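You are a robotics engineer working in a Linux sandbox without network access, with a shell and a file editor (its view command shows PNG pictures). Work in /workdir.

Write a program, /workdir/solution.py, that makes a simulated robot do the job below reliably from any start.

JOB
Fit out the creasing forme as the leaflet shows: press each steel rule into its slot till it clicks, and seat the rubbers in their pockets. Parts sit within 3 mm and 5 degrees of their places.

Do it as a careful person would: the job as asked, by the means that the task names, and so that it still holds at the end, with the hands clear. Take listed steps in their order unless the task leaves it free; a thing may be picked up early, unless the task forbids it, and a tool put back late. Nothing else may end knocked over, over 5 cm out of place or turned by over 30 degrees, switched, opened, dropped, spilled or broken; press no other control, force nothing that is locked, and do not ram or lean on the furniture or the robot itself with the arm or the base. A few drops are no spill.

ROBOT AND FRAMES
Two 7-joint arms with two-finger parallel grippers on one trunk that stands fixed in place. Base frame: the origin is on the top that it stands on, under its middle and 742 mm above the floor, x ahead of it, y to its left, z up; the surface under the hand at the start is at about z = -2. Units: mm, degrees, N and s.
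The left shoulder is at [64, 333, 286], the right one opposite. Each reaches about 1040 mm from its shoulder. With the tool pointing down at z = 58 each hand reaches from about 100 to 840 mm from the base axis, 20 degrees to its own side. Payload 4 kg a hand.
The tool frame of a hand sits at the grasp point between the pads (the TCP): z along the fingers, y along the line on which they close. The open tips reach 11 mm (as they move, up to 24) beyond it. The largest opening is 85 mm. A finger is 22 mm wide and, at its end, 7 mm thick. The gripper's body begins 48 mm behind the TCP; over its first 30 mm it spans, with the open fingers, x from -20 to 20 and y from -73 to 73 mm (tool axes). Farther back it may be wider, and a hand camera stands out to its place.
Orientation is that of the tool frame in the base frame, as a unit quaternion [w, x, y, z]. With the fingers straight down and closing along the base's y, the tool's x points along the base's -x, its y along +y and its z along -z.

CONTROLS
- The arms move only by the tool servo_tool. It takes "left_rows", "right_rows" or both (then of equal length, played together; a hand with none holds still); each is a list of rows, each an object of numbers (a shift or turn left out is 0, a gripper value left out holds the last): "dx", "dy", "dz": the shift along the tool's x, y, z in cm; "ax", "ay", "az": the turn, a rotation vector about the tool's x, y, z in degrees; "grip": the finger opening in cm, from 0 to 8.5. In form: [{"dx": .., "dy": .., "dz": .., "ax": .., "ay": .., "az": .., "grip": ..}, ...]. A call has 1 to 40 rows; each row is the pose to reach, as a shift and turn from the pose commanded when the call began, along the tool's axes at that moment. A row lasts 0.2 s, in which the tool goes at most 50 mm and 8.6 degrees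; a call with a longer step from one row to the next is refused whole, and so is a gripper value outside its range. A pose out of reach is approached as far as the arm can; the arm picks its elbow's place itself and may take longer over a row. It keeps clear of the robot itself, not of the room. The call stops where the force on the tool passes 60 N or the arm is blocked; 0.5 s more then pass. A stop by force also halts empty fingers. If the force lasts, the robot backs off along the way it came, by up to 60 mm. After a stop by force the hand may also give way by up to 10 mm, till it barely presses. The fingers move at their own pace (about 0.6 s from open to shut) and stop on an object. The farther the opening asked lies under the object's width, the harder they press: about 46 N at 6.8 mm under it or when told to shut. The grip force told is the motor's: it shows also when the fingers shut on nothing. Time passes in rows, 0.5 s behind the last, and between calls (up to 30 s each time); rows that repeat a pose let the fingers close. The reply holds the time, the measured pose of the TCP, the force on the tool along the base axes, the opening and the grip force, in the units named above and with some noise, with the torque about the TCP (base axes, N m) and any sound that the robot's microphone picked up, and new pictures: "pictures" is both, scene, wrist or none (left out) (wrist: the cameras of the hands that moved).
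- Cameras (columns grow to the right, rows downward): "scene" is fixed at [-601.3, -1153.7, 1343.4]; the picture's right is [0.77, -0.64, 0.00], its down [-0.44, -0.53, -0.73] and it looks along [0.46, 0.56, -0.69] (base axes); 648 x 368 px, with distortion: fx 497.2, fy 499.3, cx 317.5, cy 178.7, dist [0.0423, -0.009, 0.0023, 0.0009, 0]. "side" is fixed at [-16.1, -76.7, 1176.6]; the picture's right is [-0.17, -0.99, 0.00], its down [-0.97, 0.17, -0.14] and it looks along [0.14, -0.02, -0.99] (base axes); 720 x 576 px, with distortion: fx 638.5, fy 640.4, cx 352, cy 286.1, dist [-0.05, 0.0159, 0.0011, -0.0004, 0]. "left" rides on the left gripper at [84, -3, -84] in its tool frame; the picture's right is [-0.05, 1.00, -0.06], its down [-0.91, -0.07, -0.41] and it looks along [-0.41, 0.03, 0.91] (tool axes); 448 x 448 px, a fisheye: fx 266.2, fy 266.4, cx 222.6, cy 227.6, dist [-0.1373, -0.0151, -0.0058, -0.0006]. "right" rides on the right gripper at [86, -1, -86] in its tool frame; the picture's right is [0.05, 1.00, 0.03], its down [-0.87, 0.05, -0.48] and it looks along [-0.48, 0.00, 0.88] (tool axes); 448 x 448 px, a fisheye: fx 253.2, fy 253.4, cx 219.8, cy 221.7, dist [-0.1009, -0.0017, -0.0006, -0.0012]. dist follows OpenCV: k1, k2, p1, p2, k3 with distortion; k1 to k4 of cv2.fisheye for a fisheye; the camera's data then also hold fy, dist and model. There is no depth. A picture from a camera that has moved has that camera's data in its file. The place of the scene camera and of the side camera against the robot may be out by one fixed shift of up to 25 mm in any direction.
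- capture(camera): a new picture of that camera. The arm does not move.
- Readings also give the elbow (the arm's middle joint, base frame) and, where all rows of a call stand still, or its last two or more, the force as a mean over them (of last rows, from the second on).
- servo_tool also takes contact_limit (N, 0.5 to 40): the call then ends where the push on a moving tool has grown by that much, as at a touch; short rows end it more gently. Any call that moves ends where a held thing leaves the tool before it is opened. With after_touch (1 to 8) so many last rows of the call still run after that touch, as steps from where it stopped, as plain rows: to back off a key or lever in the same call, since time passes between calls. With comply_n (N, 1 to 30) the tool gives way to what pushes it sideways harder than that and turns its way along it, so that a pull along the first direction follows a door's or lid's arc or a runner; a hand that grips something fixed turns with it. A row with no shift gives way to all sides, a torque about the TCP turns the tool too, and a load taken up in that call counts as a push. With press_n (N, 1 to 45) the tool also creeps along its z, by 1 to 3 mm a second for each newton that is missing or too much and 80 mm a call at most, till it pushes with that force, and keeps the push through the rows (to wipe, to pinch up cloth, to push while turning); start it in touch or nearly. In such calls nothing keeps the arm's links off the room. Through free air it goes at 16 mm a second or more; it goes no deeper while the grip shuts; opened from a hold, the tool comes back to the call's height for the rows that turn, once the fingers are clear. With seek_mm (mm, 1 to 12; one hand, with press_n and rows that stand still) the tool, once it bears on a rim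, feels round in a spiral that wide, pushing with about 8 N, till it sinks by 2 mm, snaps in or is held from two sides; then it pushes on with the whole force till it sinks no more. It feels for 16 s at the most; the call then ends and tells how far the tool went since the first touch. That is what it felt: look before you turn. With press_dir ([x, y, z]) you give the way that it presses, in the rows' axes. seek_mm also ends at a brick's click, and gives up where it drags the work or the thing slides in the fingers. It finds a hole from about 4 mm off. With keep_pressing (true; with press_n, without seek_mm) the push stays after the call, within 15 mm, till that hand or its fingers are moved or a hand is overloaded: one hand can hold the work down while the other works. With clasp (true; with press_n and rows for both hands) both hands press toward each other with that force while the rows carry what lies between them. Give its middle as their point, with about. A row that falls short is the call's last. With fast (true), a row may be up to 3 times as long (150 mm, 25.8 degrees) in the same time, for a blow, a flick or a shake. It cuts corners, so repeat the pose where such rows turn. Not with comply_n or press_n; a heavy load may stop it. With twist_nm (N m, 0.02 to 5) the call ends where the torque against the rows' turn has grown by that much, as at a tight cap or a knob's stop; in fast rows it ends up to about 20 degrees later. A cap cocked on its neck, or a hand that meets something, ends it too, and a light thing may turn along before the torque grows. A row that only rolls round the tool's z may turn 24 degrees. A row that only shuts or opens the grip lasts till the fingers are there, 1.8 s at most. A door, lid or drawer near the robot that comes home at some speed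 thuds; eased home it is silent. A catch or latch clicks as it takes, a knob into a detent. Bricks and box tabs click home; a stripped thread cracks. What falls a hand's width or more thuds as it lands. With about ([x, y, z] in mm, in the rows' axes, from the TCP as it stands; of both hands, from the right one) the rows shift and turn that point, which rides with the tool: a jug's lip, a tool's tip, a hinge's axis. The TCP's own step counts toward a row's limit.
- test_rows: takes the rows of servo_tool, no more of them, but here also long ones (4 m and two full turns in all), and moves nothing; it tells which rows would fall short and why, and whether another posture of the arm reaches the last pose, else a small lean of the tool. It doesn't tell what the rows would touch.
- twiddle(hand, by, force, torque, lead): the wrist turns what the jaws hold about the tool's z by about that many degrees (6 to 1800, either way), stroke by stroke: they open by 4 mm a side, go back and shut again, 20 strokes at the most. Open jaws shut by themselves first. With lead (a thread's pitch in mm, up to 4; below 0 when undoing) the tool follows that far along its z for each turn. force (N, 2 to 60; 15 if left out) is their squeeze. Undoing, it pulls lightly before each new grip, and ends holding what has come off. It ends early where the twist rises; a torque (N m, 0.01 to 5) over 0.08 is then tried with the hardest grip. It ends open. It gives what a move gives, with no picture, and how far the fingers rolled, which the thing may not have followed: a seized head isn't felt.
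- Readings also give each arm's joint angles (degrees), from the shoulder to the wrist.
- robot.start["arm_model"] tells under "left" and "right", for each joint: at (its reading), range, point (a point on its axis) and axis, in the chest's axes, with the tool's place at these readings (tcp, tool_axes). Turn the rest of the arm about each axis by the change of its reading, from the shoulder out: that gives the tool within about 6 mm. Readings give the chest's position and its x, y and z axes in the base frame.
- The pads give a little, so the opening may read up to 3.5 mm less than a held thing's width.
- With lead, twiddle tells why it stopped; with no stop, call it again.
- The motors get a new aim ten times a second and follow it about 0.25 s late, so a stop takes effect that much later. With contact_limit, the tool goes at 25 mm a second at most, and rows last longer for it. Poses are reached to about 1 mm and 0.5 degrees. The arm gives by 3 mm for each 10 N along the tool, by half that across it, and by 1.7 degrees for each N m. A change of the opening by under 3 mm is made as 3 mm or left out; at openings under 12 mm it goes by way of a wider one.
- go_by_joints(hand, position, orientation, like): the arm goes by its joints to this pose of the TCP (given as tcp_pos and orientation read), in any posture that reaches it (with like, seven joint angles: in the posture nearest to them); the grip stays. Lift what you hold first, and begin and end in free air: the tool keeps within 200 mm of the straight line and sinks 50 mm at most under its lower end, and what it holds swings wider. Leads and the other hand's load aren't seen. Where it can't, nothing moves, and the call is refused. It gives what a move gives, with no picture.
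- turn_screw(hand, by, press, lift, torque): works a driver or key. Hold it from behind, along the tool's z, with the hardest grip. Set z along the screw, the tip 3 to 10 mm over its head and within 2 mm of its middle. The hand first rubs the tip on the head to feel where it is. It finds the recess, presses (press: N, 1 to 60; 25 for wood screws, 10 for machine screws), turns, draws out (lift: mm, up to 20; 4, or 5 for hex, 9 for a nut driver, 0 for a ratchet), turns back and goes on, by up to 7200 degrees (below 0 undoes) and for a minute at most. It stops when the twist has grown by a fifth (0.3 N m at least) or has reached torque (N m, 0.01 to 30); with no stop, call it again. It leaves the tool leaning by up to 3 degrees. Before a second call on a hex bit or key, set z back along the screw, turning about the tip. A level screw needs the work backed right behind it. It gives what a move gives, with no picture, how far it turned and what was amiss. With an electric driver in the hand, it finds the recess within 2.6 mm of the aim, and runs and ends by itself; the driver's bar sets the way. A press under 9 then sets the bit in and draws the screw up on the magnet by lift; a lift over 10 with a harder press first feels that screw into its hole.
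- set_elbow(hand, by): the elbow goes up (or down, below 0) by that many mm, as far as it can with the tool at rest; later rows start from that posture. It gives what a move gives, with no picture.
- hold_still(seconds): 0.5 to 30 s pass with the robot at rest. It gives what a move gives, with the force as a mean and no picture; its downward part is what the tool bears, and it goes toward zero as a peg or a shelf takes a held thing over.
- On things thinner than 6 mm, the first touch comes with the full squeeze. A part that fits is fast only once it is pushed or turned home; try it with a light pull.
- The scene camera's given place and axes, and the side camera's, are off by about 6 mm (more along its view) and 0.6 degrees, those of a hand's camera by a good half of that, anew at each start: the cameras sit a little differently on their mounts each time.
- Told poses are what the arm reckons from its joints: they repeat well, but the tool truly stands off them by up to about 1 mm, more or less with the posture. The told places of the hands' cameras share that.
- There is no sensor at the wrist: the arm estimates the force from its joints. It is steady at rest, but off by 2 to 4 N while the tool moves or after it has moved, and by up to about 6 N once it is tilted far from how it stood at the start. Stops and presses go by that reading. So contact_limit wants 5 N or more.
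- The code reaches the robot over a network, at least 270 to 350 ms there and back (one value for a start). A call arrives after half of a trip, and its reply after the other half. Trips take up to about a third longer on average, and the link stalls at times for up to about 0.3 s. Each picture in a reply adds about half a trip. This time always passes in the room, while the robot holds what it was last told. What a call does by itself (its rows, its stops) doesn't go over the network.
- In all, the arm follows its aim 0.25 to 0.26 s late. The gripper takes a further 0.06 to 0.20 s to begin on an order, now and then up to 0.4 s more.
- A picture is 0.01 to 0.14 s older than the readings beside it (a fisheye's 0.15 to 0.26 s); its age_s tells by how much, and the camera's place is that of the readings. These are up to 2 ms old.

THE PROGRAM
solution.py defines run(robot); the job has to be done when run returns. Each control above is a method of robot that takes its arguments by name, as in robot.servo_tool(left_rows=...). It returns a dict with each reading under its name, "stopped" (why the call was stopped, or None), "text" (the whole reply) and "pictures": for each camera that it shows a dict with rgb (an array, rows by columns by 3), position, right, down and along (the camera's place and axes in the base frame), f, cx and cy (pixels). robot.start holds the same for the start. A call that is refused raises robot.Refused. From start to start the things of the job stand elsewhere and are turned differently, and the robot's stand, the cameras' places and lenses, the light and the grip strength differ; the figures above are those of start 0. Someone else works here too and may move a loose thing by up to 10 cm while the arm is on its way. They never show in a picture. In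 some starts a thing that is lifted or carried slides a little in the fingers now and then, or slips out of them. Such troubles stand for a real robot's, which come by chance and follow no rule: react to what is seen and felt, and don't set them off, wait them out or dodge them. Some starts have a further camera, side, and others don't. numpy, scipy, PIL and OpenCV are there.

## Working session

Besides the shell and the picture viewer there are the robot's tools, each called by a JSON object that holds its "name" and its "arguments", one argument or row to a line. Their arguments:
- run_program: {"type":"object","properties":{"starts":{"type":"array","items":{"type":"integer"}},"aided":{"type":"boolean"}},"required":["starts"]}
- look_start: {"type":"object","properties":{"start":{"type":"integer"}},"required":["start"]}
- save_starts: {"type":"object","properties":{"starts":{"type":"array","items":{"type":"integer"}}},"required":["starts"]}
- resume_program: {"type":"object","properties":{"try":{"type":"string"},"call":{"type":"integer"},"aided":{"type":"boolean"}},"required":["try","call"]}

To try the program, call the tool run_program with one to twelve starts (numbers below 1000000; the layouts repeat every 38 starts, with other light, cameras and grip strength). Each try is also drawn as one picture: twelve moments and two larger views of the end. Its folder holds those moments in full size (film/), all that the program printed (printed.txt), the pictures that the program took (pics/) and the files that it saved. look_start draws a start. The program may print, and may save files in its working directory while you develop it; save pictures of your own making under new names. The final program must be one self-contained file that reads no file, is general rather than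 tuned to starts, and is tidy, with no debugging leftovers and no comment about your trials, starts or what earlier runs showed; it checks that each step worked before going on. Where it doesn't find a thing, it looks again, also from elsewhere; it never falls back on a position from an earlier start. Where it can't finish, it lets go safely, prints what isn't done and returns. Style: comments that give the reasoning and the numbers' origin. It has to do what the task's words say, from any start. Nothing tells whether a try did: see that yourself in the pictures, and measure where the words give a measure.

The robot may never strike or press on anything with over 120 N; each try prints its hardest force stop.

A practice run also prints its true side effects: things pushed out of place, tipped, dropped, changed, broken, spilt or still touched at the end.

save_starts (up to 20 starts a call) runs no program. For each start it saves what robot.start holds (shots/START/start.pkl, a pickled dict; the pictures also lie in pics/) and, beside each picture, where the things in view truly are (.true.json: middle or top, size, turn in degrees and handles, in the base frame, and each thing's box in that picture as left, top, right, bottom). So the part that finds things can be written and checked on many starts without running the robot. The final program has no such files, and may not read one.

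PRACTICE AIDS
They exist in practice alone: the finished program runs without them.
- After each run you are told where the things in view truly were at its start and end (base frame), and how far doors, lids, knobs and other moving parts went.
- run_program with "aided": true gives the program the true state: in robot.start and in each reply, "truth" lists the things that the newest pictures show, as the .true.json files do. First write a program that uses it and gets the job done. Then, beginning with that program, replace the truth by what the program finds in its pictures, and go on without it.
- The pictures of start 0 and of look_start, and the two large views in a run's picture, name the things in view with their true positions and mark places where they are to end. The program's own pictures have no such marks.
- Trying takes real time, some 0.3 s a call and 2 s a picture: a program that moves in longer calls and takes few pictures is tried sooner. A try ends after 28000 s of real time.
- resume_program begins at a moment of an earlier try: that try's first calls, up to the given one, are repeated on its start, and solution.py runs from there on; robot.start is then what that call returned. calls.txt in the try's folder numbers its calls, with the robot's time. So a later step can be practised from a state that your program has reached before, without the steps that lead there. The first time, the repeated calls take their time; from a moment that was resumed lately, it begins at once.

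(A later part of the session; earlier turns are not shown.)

```bash
cd /workdir && cat src/a_geom.py src/b_forme.py src/c1_leaflet.py
```

```text
import collections
import itertools

import cv2
import numpy as np
from scipy import ndimage
from scipy.optimize import least_squares
from scipy.spatial.transform import Rotation

UP = np.array([0.0, 0.0, 1.0])


class Trouble(Exception):
    """A step didn't work out."""


# ---------------------------------------------------------------- geometry

def turn(vector):
    """Rotation matrix of a rotation vector in degrees."""
    return Rotation.from_rotvec(np.asarray(vector, float), degrees=True).as_matrix()


def turn_of(matrix):
    """Rotation vector, in degrees, of a rotation matrix."""
    return Rotation.from_matrix(matrix).as_rotvec(degrees=True)


def about_z(yaw):
    c, s = np.cos(np.radians(yaw)), np.sin(np.radians(yaw))
    return np.array([[c, -s, 0.0], [s, c, 0.0], [0.0, 0.0, 1.0]])


def heading(yaw):
    return about_z(yaw)[:, 0]


def yaw_of(vector):
    return np.degrees(np.arctan2(vector[1], vector[0]))


def wrap(angle, period=360.0):
    return (angle + period / 2) % period - period / 2


def norm(vector):
    return np.linalg.norm(vector, axis=-1)


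class View:
    """A picture with its lens and its place (axes: columns right, down, along)."""

    def __init__(self, picture, screens=()):
        self.rgb = picture["rgb"].astype(np.float32)
        self.screens = list(screens)  # the parts of the hand that stand in the picture
        self.focal = np.array([picture["f"], picture.get("fy", picture["f"])])
        self.centre = np.array([picture["cx"], picture["cy"]])
        self.dist = np.r_[picture.get("dist", []), np.zeros(5)]
        self.fisheye = picture.get("model") == "fisheye"
        self.told_place = self.place = np.array(picture["position"], float)
        axes = np.array([picture["right"], picture["down"], picture["along"]], float).T
        self.told_axes = self.axes = Rotation.from_matrix(axes).as_matrix()

    def correct(self, mount):
        """Applies the camera's error on its bracket: shift and turn in its own axes."""
        self.place = self.told_place + self.told_axes @ mount[:3]
        self.axes = self.told_axes @ turn(mount[3:])
        return self

    def pixels(self, points):
        """Where points show; those outside the lens's field land far off the picture."""
        x, y, z = np.moveaxis((np.asarray(points) - self.place) @ self.axes, -1, 0)
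        k = self.dist
        radius = np.hypot(x, y) + 1e-9
        angle = np.arctan2(radius, z)
        if self.fisheye:
            a2 = angle ** 2
            gain = angle * (1 + a2 * (k[0] + a2 * (k[1] + a2 * (k[2] + a2 * k[3])))) / radius
            u, v = x * gain, y * gain
        else:
            a, b = x / np.maximum(z, 1e-3), y / np.maximum(z, 1e-3)
            r2 = a * a + b * b
            gain = 1 + r2 * (k[0] + r2 * (k[1] + r2 * k[4]))
            u = a * gain + 2 * k[2] * a * b + k[3] * (r2 + 2 * a * a)
            v = b * gain + k[2] * (r2 + 2 * b * b) + 2 * k[3] * a * b
        inside = angle < (1.08 if self.fisheye else 0.9)
        return np.where(inside[..., None], np.stack([u, v], -1) * self.focal + self.centre, -1e3)

    def sample(self, points, image=None):
        """The picture's values at points in space; NaN where it doesn't show them."""
        image = self.rgb if image is None else image
        at = self.pixels(points).astype(np.float32)
        flat = at.reshape(-1, at.shape[-2], 2)
        values = cv2.remap(image, flat, None, cv2.INTER_LINEAR, borderValue=(np.nan,) * 4)
        return values.reshape(at.shape[:-1] + image.shape[2:])

    def grain(self, points, direction):
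        """Millimetres per pixel at points, along a direction."""
        return 1 / np.maximum(norm(self.pixels(points + direction) - self.pixels(points)), 0.05)

    def shows(self, points, screens, margin=0.0):
        """Whether points lie in the picture with nothing known in front of them."""
        at = self.pixels(points)
        shown = ((at > 0) & (at < np.array(self.rgb.shape[1::-1]) - 1)).all(-1)
        for screen in [*screens, *self.screens]:
            shown &= ~screen.hides(self.place, points, margin)
        return shown


class Box:
    """A cuboid: a part, a rack or an obstacle."""

    def __init__(self, centre, axes, size, kind=None):
        self.centre, self.axes, self.size = np.array(centre, float), axes, np.array(size, float)
        self.kind = kind
        self.yaw = yaw_of(axes[:, 0])
        self.top = self.centre[2] + abs(axes[2]) @ self.size / 2

    def local(self, points):
        return (points - self.centre) @ self.axes

    def distance(self, points):
        """Distance from the surface, below zero inside."""
        beyond = abs(self.local(points)) - self.size / 2
        return norm(np.maximum(beyond, 0)) + np.minimum(beyond.max(-1), 0)

    def hides(self, eye, points, margin=0.0):
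        """Whether the sight lines from the eye to the points pass through the box."""
        start, way = self.local(eye), (points - eye) @ self.axes + 1e-9
        edge = np.sign(way) * (self.size / 2 + margin)
        enter, leave = ((-edge - start) / way).max(-1), ((edge - start) / way).min(-1)
        return np.maximum(enter, 0) < np.minimum(leave, 1)

    def moved(self, shift, yaw=0.0):
        return Box(self.centre + shift, about_z(yaw) @ self.axes, self.size, self.kind)

    def rolled(self, angle):
        """The same solid, with its axes named anew by quarter turns about its length."""
        roll = turn([angle, 0, 0])
        return Box(self.centre, self.axes @ roll, abs(self.size @ roll), self.kind)

    def resting(self):
        """The same solid, described so that its z points up."""
        return max(map(self.rolled, (0, 90, 180, 270)), key=lambda box: box.axes[2, 2])

    def levelled(self):
        """A side that seems to slope by less than 7 mm and 18 degrees is in truth lying flat."""
        axes = self.axes
        for k in range(3):
            slope = axes[2, k]
            if abs(slope) < min(0.3, 7 / self.size[k]):
                hinge = np.cross(UP, axes[:, k])
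                axes = turn(np.degrees(np.arcsin(slope)) * hinge / norm(hinge)) @ axes
        return Box(self.centre, axes, self.size, self.kind)

    def is_under(self, point):
        return self.hides(point + 100 * UP, point - 100 * UP)


class Rod:
    """A cylinder with round ends, as an obstacle."""

    def __init__(self, start, end, radius):
        self.start, self.way, self.radius = np.array(start, float), np.subtract(end, start), radius
        self.top = max(start[2], end[2]) + radius

    def distance(self, points):
        share = np.clip((points - self.start) @ self.way / (self.way @ self.way), 0, 1)
        return norm(points - self.start - share[..., None] * self.way) - self.radius


def plan_grid(z, step, xs=(-80, 1080), ys=(-850, 850)):
    """Points of a level plane; by default all of the bench that the hands reach."""
    x, y = np.meshgrid(np.arange(*xs, step), np.arange(*ys, step), indexing="ij")
    return np.stack([x, y, np.full(x.shape, z)], -1)


def blobs(mask, grid, least, most):
    """The grid points of each connected patch whose number of cells is in the range."""
    labels, _ = ndimage.label(mask)
    patches = (grid[cut][labels[cut] == n] for n, cut in enumerate(ndimage.find_objects(labels), 1))
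    return [points for points in patches if least <= len(points) <= most]


def steepest(profiles):
    """For each row, where it rises most (to a fraction of a sample) and its slope there."""
    slopes = ndimage.gaussian_filter1d(profiles, 2.5, axis=1, order=1, mode="nearest")
    last = slopes.shape[1] - 1
    peak = np.clip(slopes.argmax(1), 1, last - 1)
    before, top, after = (slopes[np.arange(len(slopes)), peak + k] for k in (-1, 0, 1))
    fraction = np.clip(0.5 * (before - after) / np.minimum(before - 2 * top + after, -1e-6), -1, 1)
    return peak + fraction, top * ((peak > 2) & (peak < last - 2))


def robust_fit(misses, spread, noise=0.4):
    """The change, of about the given spreads, that best removes misses in spite of outliers."""
    spread = np.array(spread, float)

    def terms(x, tolerance):
        miss = misses(x * spread) / tolerance
        return np.r_[np.sign(miss) * np.sqrt(np.log1p(miss ** 2)), x]
    x = np.zeros(len(spread))
    for tolerance in (5 * noise, noise):
        x = least_squares(terms, x, args=(tolerance,), xtol=1e-4, ftol=1e-5).x
    return x * spread


def narrow_in(score, guesses, spread, keep=15):
    """A random search that scatters ever closer round its best rows: (the best one, its score)."""
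    chance = np.random.default_rng(0)
    for share in (1, 1, 0.7, 0.5, 0.3, 0.2, 0.1, 0):
        scores = np.concatenate([score(rows) for rows in np.array_split(guesses, len(guesses) // 5000 + 1)])
        best = guesses[np.argsort(-scores)[:keep]]
        draws = best[np.arange(20 * keep) % len(best)]
        guesses = np.vstack([best, draws + share * chance.normal(0, spread, draws.shape)])
    return best[0], scores.max()


# ---------------------------------------------------------------- the forme

# The kit at its nominal size, in mm; one common scale, measured on the forme, applies to all.
# The forme is a carton blank with panels 72 and 48 wide and 100 high. Its origin is the middle
# of the third long slot from the left, on the top face, x along that slot towards the leaflet.
SIZE = {"long": (92, 2, 23.3), "medium": (64, 2, 23.3), "short": (40, 2, 23.3),
        "red": (50, 12, 16), "green": (36, 12, 16)}
SEATS = {"long": [(0, y, 0) for y in (120, 48, 0, -72)],
         "medium": [(98, 84, 90), (50, 84, 90), (-50, -36, 90), (-98, -36, 90)],
         "short": [(50, 24, 90), (-50, 24, 90), (50, -96, 90), (-50, -96, 90)],
         "red": [(0, y, 0) for y in (84, 24, -36, -96)],
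         "green": [(74, 84, 90), (-74, -36, 90)]}
RULES, RUBBERS = ("long", "medium", "short"), ("red", "green")  # the leaflet's steps 2 to 6
NAME = {kind: kind + (" rule" if kind in RULES else " rubber") for kind in SEATS}
BOARD_THICKNESS, SLOT_DEPTH, POCKET_DEPTH = 18.0, 12.0, 3.0


def forme_probes():
    """Places where two facing edges of an opening can be measured: one row for each pair."""
    rows = []
    for kind, seats in SEATS.items():
        width = SIZE[kind][1] + 0.7
        for seat in seats:
            along, across = heading(seat[2]), heading(seat[2] + 90)
            # A bridge parts each long slot in two.
            pieces = [(25.1, 42.8), (-25.1, 42.8)] if kind == "long" else [(0, SIZE[kind][0] + 0.8)]
            for shift, length in pieces:
                middle = np.r_[seat[:2], 0] + shift * along
                rows.append((seat, middle, along, length / 2, 0.2 * width * across))
                for step in np.linspace(6 - length / 2, length / 2 - 6, int(length // 10)):
                    rows.append((seat, middle + step * along, across, width / 2, 4 * along))
    seats, *columns = zip(*rows)
    return (seats, *map(np.array, columns))


PROBE_SEAT, PROBE_MIDDLE, PROBE_NORMAL, PROBE_HALF, PROBE_BREADTH = forme_probes()


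class Forme:
    def __init__(self, pose):
        self.pose = np.array(pose, float)
        self.origin, self.yaw, self.scale = self.pose[:3], self.pose[3], self.pose[4]
        self.table = self.origin[2] - BOARD_THICKNESS * self.scale

    def point(self, x, y, z=0.0):
        return self.origin + self.scale * about_z(self.yaw) @ [x, y, z]

    def size(self, kind):
        return self.scale * np.array(SIZE[kind], float)

    def boxes(self):
        """The board, and the steel plate with its bolts that shows at both ends."""
        axes = about_z(self.yaw)
        return [Box(self.point(0, 6, -9), axes, self.scale * np.array([250, 292, 18])),
                Box(self.point(0, 6, -15), axes, self.scale * np.array([250, 326, 6]))]

    def bench(self):
        """The forme is bolted squarely to the middle of the bench; nothing beyond counts as a part."""
        return Box(self.point(0, 0, -BOARD_THICKNESS), about_z(self.yaw), [770, 1200, 40])

    def surroundings(self):
        """Shelves, stacks and trucks may stand behind the bench and beside it."""
        axes = about_z(self.yaw)
        return [Box(self.origin + axes @ centre, axes, size) for centre, size in (
            ((980, 0, 0), (1000, 4000, 560)), ((0, 1380, 0), (4000, 1000, 560)), ((0, -1380, 0), (4000, 1000, 560)))]

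    def seated(self, kind, seat):
        """Where a part is when it is home in a seat."""
        depth = SLOT_DEPTH if kind in RULES else POCKET_DEPTH
        return Box(self.point(*seat[:2], SIZE[kind][2] / 2 - depth),
                   about_z(self.yaw + seat[2]), self.size(kind), kind)

    def measure(self, view, reach, filled=()):
        """Finds the openings' edges within reach (mm) of where this pose puts them.

        Edges count only in facing pairs at the right distance: that cancels the bias of blur
        and rejects whatever stands in front. Gives probe numbers, camera rays and mm per pixel.
        """
        axes = about_z(self.yaw)
        middle = self.origin + self.scale * PROBE_MIDDLE @ axes.T
        normal, half = PROBE_NORMAL @ axes.T, PROBE_HALF * self.scale
        breadth = np.linspace(-1, 1, 9)[:, None, None, None] * (PROBE_BREADTH @ axes.T)[:, None]
        grain = view.grain(middle, normal)
        step = (reach + 2 * grain) / 20
        offsets = half[:, None] + np.arange(-20, 21) * step[:, None]
        grey = view.rgb @ np.float32([0.6, 0.4, 0.0])
        good, found = grain < 2.5, []
        for sign in (1, -1):
            points = middle[:, None] + sign * offsets[..., None] * normal[:, None] + breadth
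            profile = np.nan_to_num(view.sample(points, grey)).mean(0)
            index, slope = steepest(profile)
            wood = np.percentile(profile[:, -1], 75)
            good &= (slope * grain / step > 0.08 * wood) & (profile[:, -1] > 0.55 * wood)
            found.append(half + (index - 20) * step)
        good &= abs(found[0] + found[1] - 2 * half) < 0.6 + 1.2 * grain
        ends = np.stack([middle + found[0][:, None] * normal, middle - found[1][:, None] * normal], 1)
        good &= [seat not in filled for seat in PROBE_SEAT]
        return np.flatnonzero(good), (ends[good] - view.place) @ view.axes, grain[good]

    def misses(self, view, measured):
        """By how many pixels the measured openings miss this pose."""
        probes, rays, grain = measured
        rays = rays @ view.axes.T
        points = (view.place + rays * (self.origin[2] - view.place[2]) / rays[..., 2:]).mean(1)
        local = (points - self.origin) @ about_z(self.yaw) - self.scale * PROBE_MIDDLE[probes]
        return (local * PROBE_NORMAL[probes]).sum(1) / grain

    def fitted(self, view, spread, reaches, filled=()):
        """The pose that suits one picture, each of its values held to this one by a spread."""
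        forme = self
        for reach in reaches:
            measured = forme.measure(view, reach, filled)
            change = robust_fit(lambda x: Forme(self.pose + x).misses(view, measured), spread)
            forme = Forme(self.pose + change)
        return forme


def spot_forme(view):
    """The forme's pose from the pattern of its six pockets in one picture, or None."""
    grid = plan_grid(13.0, 2.0)
    plan = np.nan_to_num(view.sample(grid))
    wood = cv2.morphologyEx(plan, cv2.MORPH_CLOSE, np.ones((13, 13)))
    dark = (plan[..., 0] < 0.6 * wood[..., 0]) & (wood[..., 0] > 1.15 * wood[..., 2])
    dark = ndimage.binary_opening(dark, np.ones((3, 3)))  # removes the slots
    spots = np.array([complex(*points.mean(0)[:2]) for points in blobs(dark, grid, 60, 260)])
    pockets = np.array([complex(*seat[:2]) for kind in RUBBERS for seat in SEATS[kind]])
    # As complex numbers, turn and scale are one factor. Five pockets also match the wrong way
    # round, so the slots have the last word.
    tried, best, most = set(), None, 45
    for (a, b), i in itertools.product(itertools.permutations(spots, 2), range(3)):
        factor = (b - a) / (pockets[i + 1] - pockets[i])
        if not 0.85 < abs(factor) < 1.17:
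            continue
        apart = abs(a + factor * (pockets - pockets[i])[:, None] - spots)
        match = np.where(apart.min(1) < 7, apart.argmin(1), -1)
        if (match >= 0).sum() < 4 or tuple(match) in tried:
            continue
        tried.add(tuple(match))
        factor, origin = np.polyfit(pockets[match >= 0], spots[match[match >= 0]], 1)
        forme = Forme([origin.real, origin.imag, 13.0, np.angle(factor, True), abs(factor)])
        forme = forme.fitted(view, [3, 3, 0.1, 1, 0.02], (3, 1.5))
        count = len(forme.measure(view, 1.5)[0])
        if count > most:
            best, most = forme, count
    return best


def calibrate(views, forme, height_spread):
    """Solves for a hand camera's mounting error and the forme's pose together.

    Pictures from different places and turns of the hand only agree for the right mounting.
    """
    # Mounting spreads are the stated ones: about 3.5 mm (more along the view) and 0.35 degrees.
    spread = [3.5, 3.5, 5, 0.35, 0.35, 0.35, 10, 10, height_spread, 2, 0.03]
    change = np.zeros(11)
    for first in (True, False):
        guess, measured = Forme(forme.pose + change[6:]), []
        for view in views:
            view.correct(change[:6])
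            own = spot_forme(view) if first else guess
            if own is not None and abs(wrap(own.yaw - forme.yaw)) < 10:
                own = own.fitted(view, [1, 1, 1, 0.2, 0.002], (2.5,))
                measured.append((view, own.measure(view, 1.5)))
        if not measured:
            raise Trouble("the hand's camera doesn't find the forme")

        def misses(x):
            return np.concatenate([Forme(forme.pose + x[6:]).misses(view.correct(x[:6]), edges)
                                   for view, edges in measured])
        change = robust_fit(misses, spread)
    left = misses(change)
    debug("calibration", change, len(left), np.median(abs(left)), [len(e[0]) for v, e in measured])
    if (abs(left) < 0.7).sum() < 200:
        raise Trouble("the hand's pictures of the forme don't agree")
    return change[:6], Forme(forme.pose + change[6:])


# ---------------------------------------------------------------- the leaflet

# The leaflet leans back at 60 degrees behind the forme. At nominal size its face is 446 by 330,
# and its eight tan drawings lie at these places (to the right of its middle, and up the face).
DRAWINGS = np.array([(-160, 222), (-53, 207), (54, 205), (162, 207),
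                     (-160, 64), (-53, 64), (55, 78), (162, 73)], float)


def warmth(rgb):
    """Above zero for wood and red rubber, below for the bluish bench, whatever the brightness."""
    return (rgb[..., 0] - rgb[..., 2]) / (rgb[..., 0] + rgb[..., 2] + 12)


def leaflet_points(forme, poses, spots):
    """Spots of the face for rows of poses: foot x, y and yaw in the forme's axes, and scale."""
    x, y, yaw, scale = np.moveaxis(poses, -1, 0)[..., None]
    level = x + 1j * y + scale * np.exp(1j * np.radians(yaw)) * (spots[:, 1] / 2 - 1j * spots[:, 0])
    points = np.stack([level.real, level.imag, scale * spots[:, 1] * np.sin(np.pi / 3)], -1)
    return forme.point(0, 0, -BOARD_THICKNESS) + points @ about_z(forme.yaw).T


def find_leaflet(views, forme):
    """Boxes that fill out the leaflet's stand, or None; the first one is its face."""
    ring = np.array([(np.cos(a), np.sin(a)) for a in np.arange(6) * np.pi / 3])
    spots = (DRAWINGS[:, None] + np.vstack([ring * [18, 11], ring * [50, 42]])).reshape(-1, 2)
    maps = [(view, cv2.GaussianBlur(warmth(view.rgb), (0, 0), 1.5)) for view in views]

    def drawings_seen(poses):
        """A drawing counts by how much warmer it is than the paper all round it."""
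        points, total = leaflet_points(forme, poses, spots), 0
        for view, warm in maps:
            values = view.sample(points, warm).reshape(len(poses), len(DRAWINGS), 2, -1)
            inner, outer = values[:, :, 0], values[:, :, 1]
            contrast = inner.mean(-1) - outer.mean(-1) - outer.std(-1) - inner.std(-1) / 2
            total += np.nan_to_num(contrast).clip(0, 0.3) / 0.15
        return np.sqrt(total).sum(1)
    guesses = np.random.default_rng(0).uniform([120, -170, -22, 0.8], [290, 170, 22, 1.2], (2500, 4))
    pose, seen = narrow_in(drawings_seen, guesses, [12, 12, 3, 0.04])
    debug("leaflet", pose, seen)
    if seen < 6:
        return None
    scale, level = pose[3], about_z(forme.yaw + pose[2])
    foot, middle = leaflet_points(forme, pose, np.array([(0, 0), (0, 165)]))
    face = Box(middle + level @ [3, 0, 0], level @ turn([0, 30, 0]), [6, 446 * scale, 330 * scale])
    # Behind the face: the foot plate, 210 deep, and the ribs on it, as steps.
    steps = [((105, 0, 4), (210, 446, 8)), ((130, 0, 40), (160, 420, 80)),
             ((160, 0, 85), (100, 420, 170)), ((175, 0, 125), (50, 420, 250))]
    return [face] + [Box(foot + scale * level @ centre, level, scale * np.array(size))
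                     for centre, size in steps]
```

```bash
cd /workdir && cat src/c2_parts.py src/c3_strays.py src/d_kin.py
```

```text
# ---------------------------------------------------------------- racks and loose parts

# The two wooden racks at nominal size, and where the rules stand in them.
RACK_SIZE = {"long rack": (120, 140, 16), "mixed rack": (164, 144, 16)}
RACK_SLOTS = {"long rack": [("long", 0, y) for y in (-51, -17, 17, 51)],
              "mixed rack": [(kind, x, y) for kind, x in (("medium", 36), ("short", -50))
                             for y in (-54, -18, 18, 54)]}
RACK_FLOOR = 7.3  # height of a racked rule's foot over the bench


def tint(rgb, kind):
    """A hue measure that is highest on this kind of thing, and the brightness it was divided by."""
    red, green, blue = np.moveaxis(rgb, -1, 0)
    own, other = {"red": (red, green), "green": (green, np.maximum(red, blue))}.get(kind, (red, blue))
    brightness = (own + other + 12) / (1.5 if kind == "green" else 1)  # the green is a dull one
    return np.stack([(own - other) / brightness, brightness], -1)


def outline(box, eye):
    """Points along the box's outline as seen from the eye, and the way out of it at each."""
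    points, normals = [], []
    facing = box.local(eye)
    for k, s, t in itertools.product(range(3), (-1, 1), (-1, 1)):
        i, j = (k + 1) % 3, (k + 2) % 3
        if (s * facing[i] > box.size[i] / 2) == (t * facing[j] > box.size[j] / 2):
            continue
        out = s * box.size[i] / 2 * box.axes[:, i] + t * box.size[j] / 2 * box.axes[:, j]
        sight = box.centre + out - eye
        normal = np.cross(box.axes[:, k], sight / norm(sight))
        count = int(np.sqrt(box.size[k]) * norm(normal) * 1.5)
        for share in (np.arange(count) + 0.5) / max(count, 1) - 0.5:
            points.append(box.centre + out + 0.8 * share * box.size[k] * box.axes[:, k])
            normals.append(normal / norm(normal) * np.sign(normal @ out))
    return np.array(points), np.array(normals)


def outline_edges(view, colour, box, screens, reach):
    """Finds a colour's edge within reach (mm) of a box's outline.

    Gives a row for each edge point, in pixels: how far a shift and a turn of the box move it, and
    how far out it was found. Also gives how many points should have been found.
    """
    points, normals = outline(box, view.place)
    grain = view.grain(points, normals)
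    step = (reach + 2 * grain) / 20
    probes = points[:, None] + (np.arange(-20, 21) * step[:, None])[..., None] * normals[:, None]
    hue, brightness = np.moveaxis(np.nan_to_num(view.sample(probes, colour)), -1, 0)
    shown = brightness.all(1) & view.shows(points, screens, 0.7)
    index, slope = steepest(-hue)
    # The hue tells which edge it is, but leans to its darker side; the amount of colour doesn't.
    fine = steepest((hue[:, -4:].mean(1, keepdims=True) - hue) * brightness)[0]
    offset = (index - 20) * step + np.clip((fine - index) * step, -grain, grain)
    rows = np.c_[normals, np.radians(np.cross(points - box.centre, normals)), offset] / grain[:, None]
    return rows[shown & (slope * grain / step > 0.025)], max(shown.sum(), 0.6 * len(shown))


def fit_outline(views, box, screens=(), reaches=(7, 4, 2, 2), loose=False):
    """Shifts and turns a box until its outline lies on its colour's edge in all pictures.

    Only a loose box may also rise and tilt. Gives the box and the share of its outline that fits.
    """
    colours, found = [tint(view.rgb, box.kind) for view in views], 0.0
    for reach in reaches:
        rows, expected = zip(*(outline_edges(view, colour, box, screens, reach)
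                               for view, colour in zip(views, colours)))
        rows = np.vstack(rows)
        if len(rows) < 0.4 * sum(expected):
            return box, 0.0

        def misses(x):
            """Blur moves all of a colour edge outwards or inwards alike: the last unknown."""
            return rows[:, 6] - rows[:, :6] @ x[:6] - x[6]
        change = robust_fit(misses, np.r_[reach * np.array([1, 1, loose, 3 * loose, 3 * loose, 3]), 0.2])
        box = Box(box.centre + change[:3], turn(change[3:6]) @ box.axes, box.size, box.kind)
        found = (abs(misses(change)) < 0.8).sum() / sum(expected)
    box.bloat = change[6]  # debug
    return box, found * (abs(change[6]) < 1.3)


def racked_rules(rack):
    """The rules of a full rack."""
    scale = rack.size[2] / RACK_SIZE[rack.kind][2]
    height = RACK_FLOOR + (SIZE["long"][2] - RACK_SIZE[rack.kind][2]) / 2
    return [Box(rack.centre + scale * rack.axes @ [x, y, height], rack.axes,
                scale * np.array(SIZE[kind]), kind) for kind, x, y in RACK_SLOTS[rack.kind]]


def patch_box(points, forme, size, kind):
    """A box of a nominal size on the bench, lengthwise in the rectangle round a patch."""
    (x, y), sides, angle = cv2.minAreaRect(points[:, :2].astype(np.float32))
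    size = forme.scale * np.array(size)
    axes = about_z(angle + 90 * (sides[0] < sides[1]))
    return Box([x, y, forme.table + size[2] / 2], axes, size, kind)


def lines_between(view, rack):
    """How much shows where only the medium rules' slots reach: tells the mixed rack's ends apart."""
    rows = [y for kind, _, y in RACK_SLOTS["mixed rack"] if kind == "medium"]
    spots = np.array([[(x, y + side, 8) for x in range(8, 28, 3) for y in rows] for side in (0, -12, 12)])
    red = np.nan_to_num(view.sample(rack.centre + rack.size[2] / 16 * spots @ rack.axes.T))[..., 0]
    return np.mean(abs(np.log((red[0] + 5) / (red[1:].mean(0) + 5))))


def spot_racks(view, forme, screens):
    """The racks that a picture shows, each with the share of its outline that was found."""
    grid = plan_grid(forme.table + 11, 2.5)
    mask = view.sample(grid, cv2.GaussianBlur(warmth(view.rgb), (0, 0), 0.8)) > 0.17
    mask[mask] = view.shows(grid[mask], screens, 3)
    # Filling covers the rules; opening drops a rubber that touches the rack.
    mask = ndimage.binary_fill_holes(ndimage.binary_closing(mask)).astype(np.uint8)
    mask = cv2.morphologyEx(mask, cv2.MORPH_OPEN, cv2.getStructuringElement(cv2.MORPH_ELLIPSE, (17, 17)))
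    found = []
    for points in blobs(mask, grid, 1700, 6000):
        rack, share = max((fit_outline([view], patch_box(points, forme, size, kind).moved(0, yaw), screens)
                           for kind, size in RACK_SIZE.items() for yaw in (0, 90)), key=lambda fit: fit[1])
        if share > 0.75:
            found.append((max(rack, rack.moved(0, 180), key=lambda box: lines_between(view, box)), share))
    return found


def rubber_patches(view, forme, kind, screens):
    """A first guess at a rubber on the bench for each patch of its colour that isn't screened."""
    grid = plan_grid(forme.table + 11, 2.5)
    hue = np.nan_to_num(view.sample(grid, cv2.GaussianBlur(tint(view.rgb, kind)[..., 0], (0, 0), 0.8)))
    ground = cv2.morphologyEx(hue, cv2.MORPH_OPEN, np.ones((17, 17)))
    peak = cv2.dilate(hue, np.ones((7, 7)))
    mask = (2 * hue > peak + ground) & (peak - ground > 0.13) & (peak > (0.27 if kind == "red" else 0.1))
    mask[mask] = view.shows(grid[mask], screens)
    return [patch_box(points, forme, SIZE[kind], kind) for points in blobs(mask, grid, 30, 500)]


def spot_rubbers(view, forme, screens):
    """The rubbers that stand on the bench, each with the share of its outline that was found."""
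    fits = [fit_outline([view], guess, screens) for kind in RUBBERS
            for guess in rubber_patches(view, forme, kind, screens)]
    return [(rubber, share) for rubber, share in fits if share > 0.65]


# ---------------------------------------------------------------- parts that have fallen

PLATE_SEEN, UPRIGHT_SEEN = 0.4, 0.34  # scores that part a flat and an upright rule from clutter
ALONG_SIDES = (-0.36, -0.14, 0.14, 0.36)  # where a rule's sides are probed: not at the notch


def fallen_rubbers(views, forme, kind, screens, known):
    """Rubbers other than the known ones, however they lie; the first view is from above."""
    found = []
    for guess in rubber_patches(views[0], forme, kind, known):
        sight = views[0].place - guess.centre
        starts = [Box(guess.centre + rise * sight / sight[2], guess.axes @ turn(swing), guess.size, kind)
                  for rise in (0, 9, 18) for swing in ([0, 0, 0], [60, 0, 0], [120, 0, 0], [0, 90, 0])]
        rubber, share = max((fit_outline(views, start, screens, (8, 6, 4, 2, 2), True) for start in starts),
                            key=lambda fit: fit[1])
        debug("fallen rubber", rubber.centre, rubber.axes[2], share)
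        if share > 0.6:
            found.append(rubber.levelled())
    return found


def is_home(rubber, home):
    """Whether a rubber is seen within 2 mm and 4 degrees of its place; too low it can't be."""
    x, y, z = rubber.centre - home.centre
    askew = np.degrees(np.arccos(abs(np.diag(home.axes.T @ rubber.axes)).min().clip(0, 1)))
    if norm(rubber.centre - home.centre) < 8: debug("SEATED", home.local(rubber.centre), askew)
    return np.hypot(x, y) < 2 and z < 2 and askew < 4


def shades(view):
    """Brightness and two hues on scales where light doesn't matter; hue counts more than shadow."""
    red, green, blue = np.moveaxis(np.log(cv2.GaussianBlur(view.rgb, (0, 0), 0.8) + 15), -1, 0)
    return np.stack([(red + green + blue) / 6, red - blue, 2 * green - red - blue], -1)


def face_axes(poses):
    """A flat rule's pose is the middle of its upper face, its yaw and two tilts."""
    return Rotation.from_euler("ZYX", poses[..., 3:], degrees=True).as_matrix()


def all_sides(contrast):
    """Sums up rows of contrasts at four sides, from 0 to 1; the weakest side counts for half."""
    sides = np.nan_to_num(contrast / (contrast + 2)).reshape(-1, 4, len(ALONG_SIDES)).mean(2)
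    return (sides.mean(1) + sides.min(1)) / 2


def plate_score(views, size, gap):
    """Rates poses by how well they frame an even grey rectangle, looking a gap (mm) to each side.

    Steel mirrors the room, so it has no colour of its own; on the bench it's only a little duller.
    """
    length, _, width = size
    spots = []
    for out, across, sign in itertools.product((-gap, gap), (False, True), (1, -1)):
        for share in ALONG_SIDES:
            spots.append((share * length, sign * (width / 2 + out), 0) if across
                         else (sign * (length / 2 + out), share * width, 0))
    images = [shades(view) for view in views]

    def score(poses):
        points, total = poses[:, None, :3] + np.array(spots) @ face_axes(poses).swapaxes(1, 2), 0
        for view, image in zip(views, images):
            inner, outer = np.split(view.sample(points, image), 2, axis=1)
            own = inner.mean(1, keepdims=True)
            contrast = norm(outer - inner) / (norm(inner - own).mean(1, keepdims=True) + 0.02)
            grey = (own[:, 0, 1] < 0.25) & (abs(own[:, 0, 2]) < 0.3)
            total += grey * all_sides(contrast)
        return total / len(views)
    return score


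def fit_plate(views, kind, size, guesses, loose):
    """The flat rule near the best of some poses, and its score."""
    spread = np.array([2, 2, 3 * loose, 4, 5 * loose, 10 * loose])
    pose = narrow_in(plate_score(views, size, 3.5), guesses, spread, 100)[0]
    pose, score = narrow_in(plate_score(views, size, 1.6), pose[None], spread / 2, 40)
    debug("plate", pose, score)
    axes = face_axes(pose)
    # The notch marks a long rule's foot. The others look alike both ways, so that is left to trial.
    spots = pose[:3] + np.array([(0, 7, 0), (0, -7, 0), (13, 0, 0), (-13, 0, 0)]) @ axes.T
    colours = np.array([view.sample(spots, shades(view)) for view in views])
    odd = np.nansum(norm(colours[:, :2] - colours[:, 2:].mean(1, keepdims=True)), 0)
    foot_first = turn([90 if odd[0] > odd[1] else -90, 0, 0])
    return Box(pose[:3] - axes[:, 2], axes @ foot_first, size, kind).levelled(), score


def glints(view, known):
    """Thin lines, apart from the known rules, that are bright and grey or else cool against wood."""
    soft = cv2.GaussianBlur(view.rgb, (0, 0), 0.7)
    logs, disc = np.log(soft + 15), cv2.getStructuringElement(cv2.MORPH_ELLIPSE, (9, 9))
    bright = cv2.morphologyEx(logs, cv2.MORPH_TOPHAT, disc).max(-1) * (warmth(soft) < 0.15)
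    cool = cv2.morphologyEx(logs[..., 2] - logs[..., 0], cv2.MORPH_TOPHAT, disc)
    dark = cv2.morphologyEx(logs[..., 2], cv2.MORPH_BLACKHAT, disc)  # an empty slot is cool too
    lines = np.maximum(bright, cool - dark)
    for rule in known:
        edge = rule.centre + np.linspace([-0.5, 0, 0.5], [0.5, 0, 0.5], 20) * rule.size @ rule.axes.T
        cv2.polylines(lines, [np.int32(view.pixels(edge[view.pixels(edge)[:, 0] > 0]).round())], False, 0, 5)
    return lines / (lines + 0.25)


def edge_score(views, images, length, blur):
    """Rates poses by how well a glint runs along them in every view and ends where they do."""
    spots = np.r_[np.linspace(-1, 1, 9) * (length / 2 - 1.5), np.array([-1, 1]) * (length / 2 + 1.5 * blur)]
    images = [blur * cv2.GaussianBlur(image, (0, 0), 0.7 * blur) for image in images]

    def score(poses):
        points = poses[:, None, :3] + spots[:, None] * face_axes(poses)[:, None, :, 0]
        seen = np.nan_to_num([view.sample(points, image) for view, image in zip(views, images)])
        seen = np.sort(seen[..., :9])[..., 1:6].mean(-1) - seen[..., 9:].max(-1) / 2
        return (seen.mean(0) + seen.min(0)) / 2
    return score


def silhouette_score(views, size, gap):
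    """Rates poses of an upper edge by how the face under it stands out all round, a gap (mm) away."""
    outs = np.array([(0, 0, 1), (0, 0, -1), (1, 0, 0), (-1, 0, 0)], float)
    alongs = abs(outs[:, ::-1])
    rim = (outs[:, None] / 2 + np.array(ALONG_SIDES)[:, None] * alongs[:, None] - UP / 2) * size
    images = [shades(view) for view in views]

    def score(poses):
        axes = face_axes(poses).swapaxes(1, 2)
        points, out, seen = poses[:, None, None, :3] + rim @ axes[:, None], outs @ axes, []
        for view, image in zip(views, images):
            normal = np.cross(alongs @ axes, points[:, :, 1] - view.place)
            normal /= norm(normal)[..., None]
            facing = (normal * out).sum(-1, keepdims=True)  # near zero where the face is seen edge-on
            steps = -out * np.minimum(gap / abs(facing), 9), normal * (np.sign(facing) * (gap + 1.2) - 1.2 * facing)
            inner, outer = (view.sample((points + step[:, :, None]).reshape(-1, 16, 3), image).reshape(points.shape)
                            for step in steps)
            own = inner.mean(2, keepdims=True)
            uneven = norm(inner - own).mean(2) + norm(own - own.mean(1, keepdims=True)).mean(1) / 2
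            seen.append(all_sides(norm(outer - inner) / (uneven[..., None] + 0.03)))
        return (2 * np.mean(seen, 0) + np.min(seen, 0)) / 3
    return score


def fit_upright(views, kind, size, guesses, loose, known=()):
    """The upright rule whose upper edge is near the best of some poses, and its score."""
    spread, images = np.array([2, 2, 3 * loose, 3, 3 * loose, 0]), [glints(view, known) for view in views]
    for blur, gap, share, keep in ((5, 3.5, 1, 100), (1.5, 2.2, 0.5, 40)):
        edge, silhouette = edge_score(views, images, size[0], blur), silhouette_score(views, size, gap)
        pose, score = narrow_in(lambda poses: np.sqrt(edge(poses).clip(0) * silhouette(poses)),
                                guesses, share * spread, keep)
        guesses = pose[None]
    pose = narrow_in(edge_score(views, images, size[0], 1), guesses, spread / 5)[0]  # the finer measure
    debug("edge", pose, score)
    axes = face_axes(pose)
    return Box(pose[:3] - axes[:, 2] * size[2] / 2, axes, size, kind).levelled(), score


def fallen_rule(views, forme, kind, near, known, slots):
    """The likeliest rule within 13 cm of a spot, and its score as a share of a sure one's.

    It lies, leans or stands on anything there, maybe in one of the slots, and isn't a known one.
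    """
    guesses = np.random.default_rng(0).uniform([-130, -130, 0, 0, 0, 0], [130, 130, 30, 180, 0, 0], (150000, 6))
    guesses[:, :3] += [*near[:2], forme.table]
    size = forme.size(kind)
    best, score = fit_plate(views, kind, size, guesses, True)
    sureness = score / PLATE_SEEN
    slots = [(*box.centre[:2], box.top, box.yaw, 0, 0) for box in slots]
    for stance, tip in ((size, 0), (size[::-1], 90)):  # on a long edge, or on an end
        if sureness > 1:
            break
        tops = np.vstack([guesses + [0, 0, stance[2] - 6, 0, 0, 0], *slots])
        rule, score = fit_upright(views, kind, stance, tops, True, known)
        if score / UPRIGHT_SEEN > sureness and -8 < rule.top - stance[2] - forme.table < 27:
            best, sureness = Box(rule.centre, rule.axes @ turn([0, tip, 0]), size, kind), score / UPRIGHT_SEEN
    return best, sureness


def refit(view, thing, screens):
    """A rack or loose part where one picture shows it, close to its known place; else None."""
    lying = thing.resting()
    if thing.kind not in RULES:
        seen, share = fit_outline([view], thing, screens)
        debug("SEEN", seen.centre - thing.centre, seen.yaw - thing.yaw, share, getattr(seen, "bloat", 0))
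        return seen if share > 0.55 else None
    if lying.axes[2, 2] < 0.7:  # on its end
        return None
    top = lying.centre + lying.axes[:, 2] * lying.size[2] / 2
    pose = np.r_[top, Rotation.from_matrix(lying.axes).as_euler("ZYX", True)]
    fit, enough = (fit_upright, UPRIGHT_SEEN) if lying.size[2] > lying.size[1] else (fit_plate, PLATE_SEEN)
    seen, score = fit([view], thing.kind, thing.size, pose[None], False)
    return thing.moved(seen.centre - thing.centre, wrap(seen.yaw - thing.yaw, 180)) if score > enough else None


# ---------------------------------------------------------------- the arms

# Link lengths and joint ranges as robot.start["arm_model"] gives them. The right arm is the
# mirror image of the left, so one set of formulae serves both.
SHOULDER = np.array([60.0, 330.0, 285.5])
UPPER_ARM, FOREARM, WRIST_TO_TCP = 420.8, 314.3, 309.4
SHOULDER_OFFSET, ELBOW_OFFSET = 11.8, -12.8
JOINT_MAX = np.array([175.0, 126, 175, 145, 175, 117, 175])
JOINT_MIN = np.array([-175.0, -126, -175, 2, -175, -117, -175])
MIRROR = {"left": np.eye(3), "right": np.diag([1.0, -1.0, 1.0])}
OTHER = {"left": "right", "right": "left"}
FINGERS_DOWN = np.diag([1.0, -1.0, -1.0])


def tool_axes(yaw, pitch=0.0, roll=0.0):
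    """Fingers down with the camera's side facing yaw; pitch leans the wrist away from it."""
    return about_z(yaw) @ FINGERS_DOWN @ turn([roll, 0, 0]) @ turn([0, pitch, 0])


def tip_reach(opening):
    """How far the tips lie beyond the TCP: a 57 mm swing link gives the stated 24 and 11 mm."""
    return 57 * np.sqrt(1 - (opening / 114 - 0.103) ** 2) - 32.7


def tips_at(point, yaw, pitch, roll, opening):
    """The tool pose that brings the fingers' ends down to a point; a leaning one dips a corner."""
    corner = -11 * np.sign(pitch)
    middle = corner * min(1.0, abs(pitch) / 40) ** 2  # of the lowest 8 mm of the pad
    axes = tool_axes(yaw, pitch, roll)
    lift = (middle - corner) * np.sin(np.radians(pitch))
    return point + lift * UP - axes @ [middle, 0, tip_reach(opening)], axes


def poking(point, yaw, pitch):
    """The tool pose that brings the lowest part of the shut fingertips to a point."""
    axes = tool_axes(yaw, pitch)
    return point - axes @ [-11 * np.sign(pitch), 0, tip_reach(0)], axes


def joint_turns(axis, angles):
    """Rotation matrices about y (1) or z (2) for an array of angles."""
    i, j = (axis + 1) % 3, (axis + 2) % 3
    out = np.zeros(np.shape(angles) + (3, 3))
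    out[..., axis, axis] = 1
    out[..., i, i] = out[..., j, j] = np.cos(np.radians(angles))
    out[..., j, i] = np.sin(np.radians(angles))
    out[..., i, j] = -out[..., j, i]
    return out


def forward(side, joints):
    """Elbow, wrist, TCP and tool axes for rows of joint angles."""
    q = np.moveaxis(np.asarray(joints, float), -1, 0)
    upper = joint_turns(2, -q[0]) @ joint_turns(1, q[1])
    fore = upper @ joint_turns(2, q[2]) @ joint_turns(1, q[3])
    tool = fore @ joint_turns(2, q[4]) @ joint_turns(1, q[5]) @ joint_turns(2, q[6] + 180)
    elbow = SHOULDER + upper @ [0, SHOULDER_OFFSET, UPPER_ARM]
    wrist = elbow + fore @ [0, ELBOW_OFFSET, FOREARM]
    tcp = wrist + WRIST_TO_TCP * tool[..., 2]
    mirror = MIRROR[side]
    return elbow @ mirror, wrist @ mirror, tcp @ mirror, mirror @ tool @ mirror


def aim(frames, direction, sign):
    """The turns about z and then y that bring the z of frames onto a direction."""
    x, y, z = np.einsum("nij,ni->jn", frames, direction)
    swing = np.degrees(np.arctan2(sign * y, sign * x))
    bend = sign * np.degrees(np.arctan2(np.hypot(x, y), z))
    return swing, bend, frames @ joint_turns(2, swing) @ joint_turns(1, bend)


# Every posture is an elbow swivel (0 is straight up) with a choice of shoulder and wrist side.
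SWIVEL, SHOULDER_SIDE, WRIST_SIDE = np.array(list(itertools.product(
    (-65, -50, -35, -22, -10, 10, 22, 35, 50, 65), (1, -1), (1, -1))), float).T


def postures(side, position, axes):
    """Joint angles for a tool pose, one row for each posture; ranges aren't checked here."""
    mirror = MIRROR[side]
    tool = np.broadcast_to(mirror @ axes @ mirror, (len(SWIVEL), 3, 3))
    goal = (position - WRIST_TO_TCP * axes[:, 2]) @ mirror - SHOULDER
    swivel = np.radians(SWIVEL)[:, None]
    span = np.broadcast_to(goal, (len(SWIVEL), 3))
    for _ in range(3):  # The links' small sideways offsets are taken up by iteration.
        length = norm(span)[:, None]
        way = span / length
        across = np.cross(UP, way)
        across /= norm(across)[:, None] + 1e-9
        cos = np.clip((UPPER_ARM ** 2 + length ** 2 - FOREARM ** 2) / (2 * UPPER_ARM * length), -1, 1)
        out = np.cos(swivel) * np.cross(way, across) + np.sin(swivel) * across
        elbow = UPPER_ARM * (cos * way + np.sqrt(1 - cos ** 2) * out)
        q1, q2, upper = aim(np.broadcast_to(np.eye(3), tool.shape), elbow, SHOULDER_SIDE)
        q3, q4, fore = aim(upper, span - elbow, 1)
        span = goal - SHOULDER_OFFSET * upper[..., 1] - ELBOW_OFFSET * fore[..., 1]
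    q5, q6, hand = aim(fore, tool[..., 2], WRIST_SIDE)
    q7 = aim(hand, tool[..., 0], -1)[0]
    return np.stack([-q1, q2, q3, q4, q5, q6, q7], -1)


def joint_room(joints):
    """Degrees left to each joint's nearer end; a nearly straight elbow counts as at its end."""
    return np.minimum(JOINT_MAX - joints, joints - JOINT_MIN - [0, 0, 0, 12, 0, 0, 0])
```

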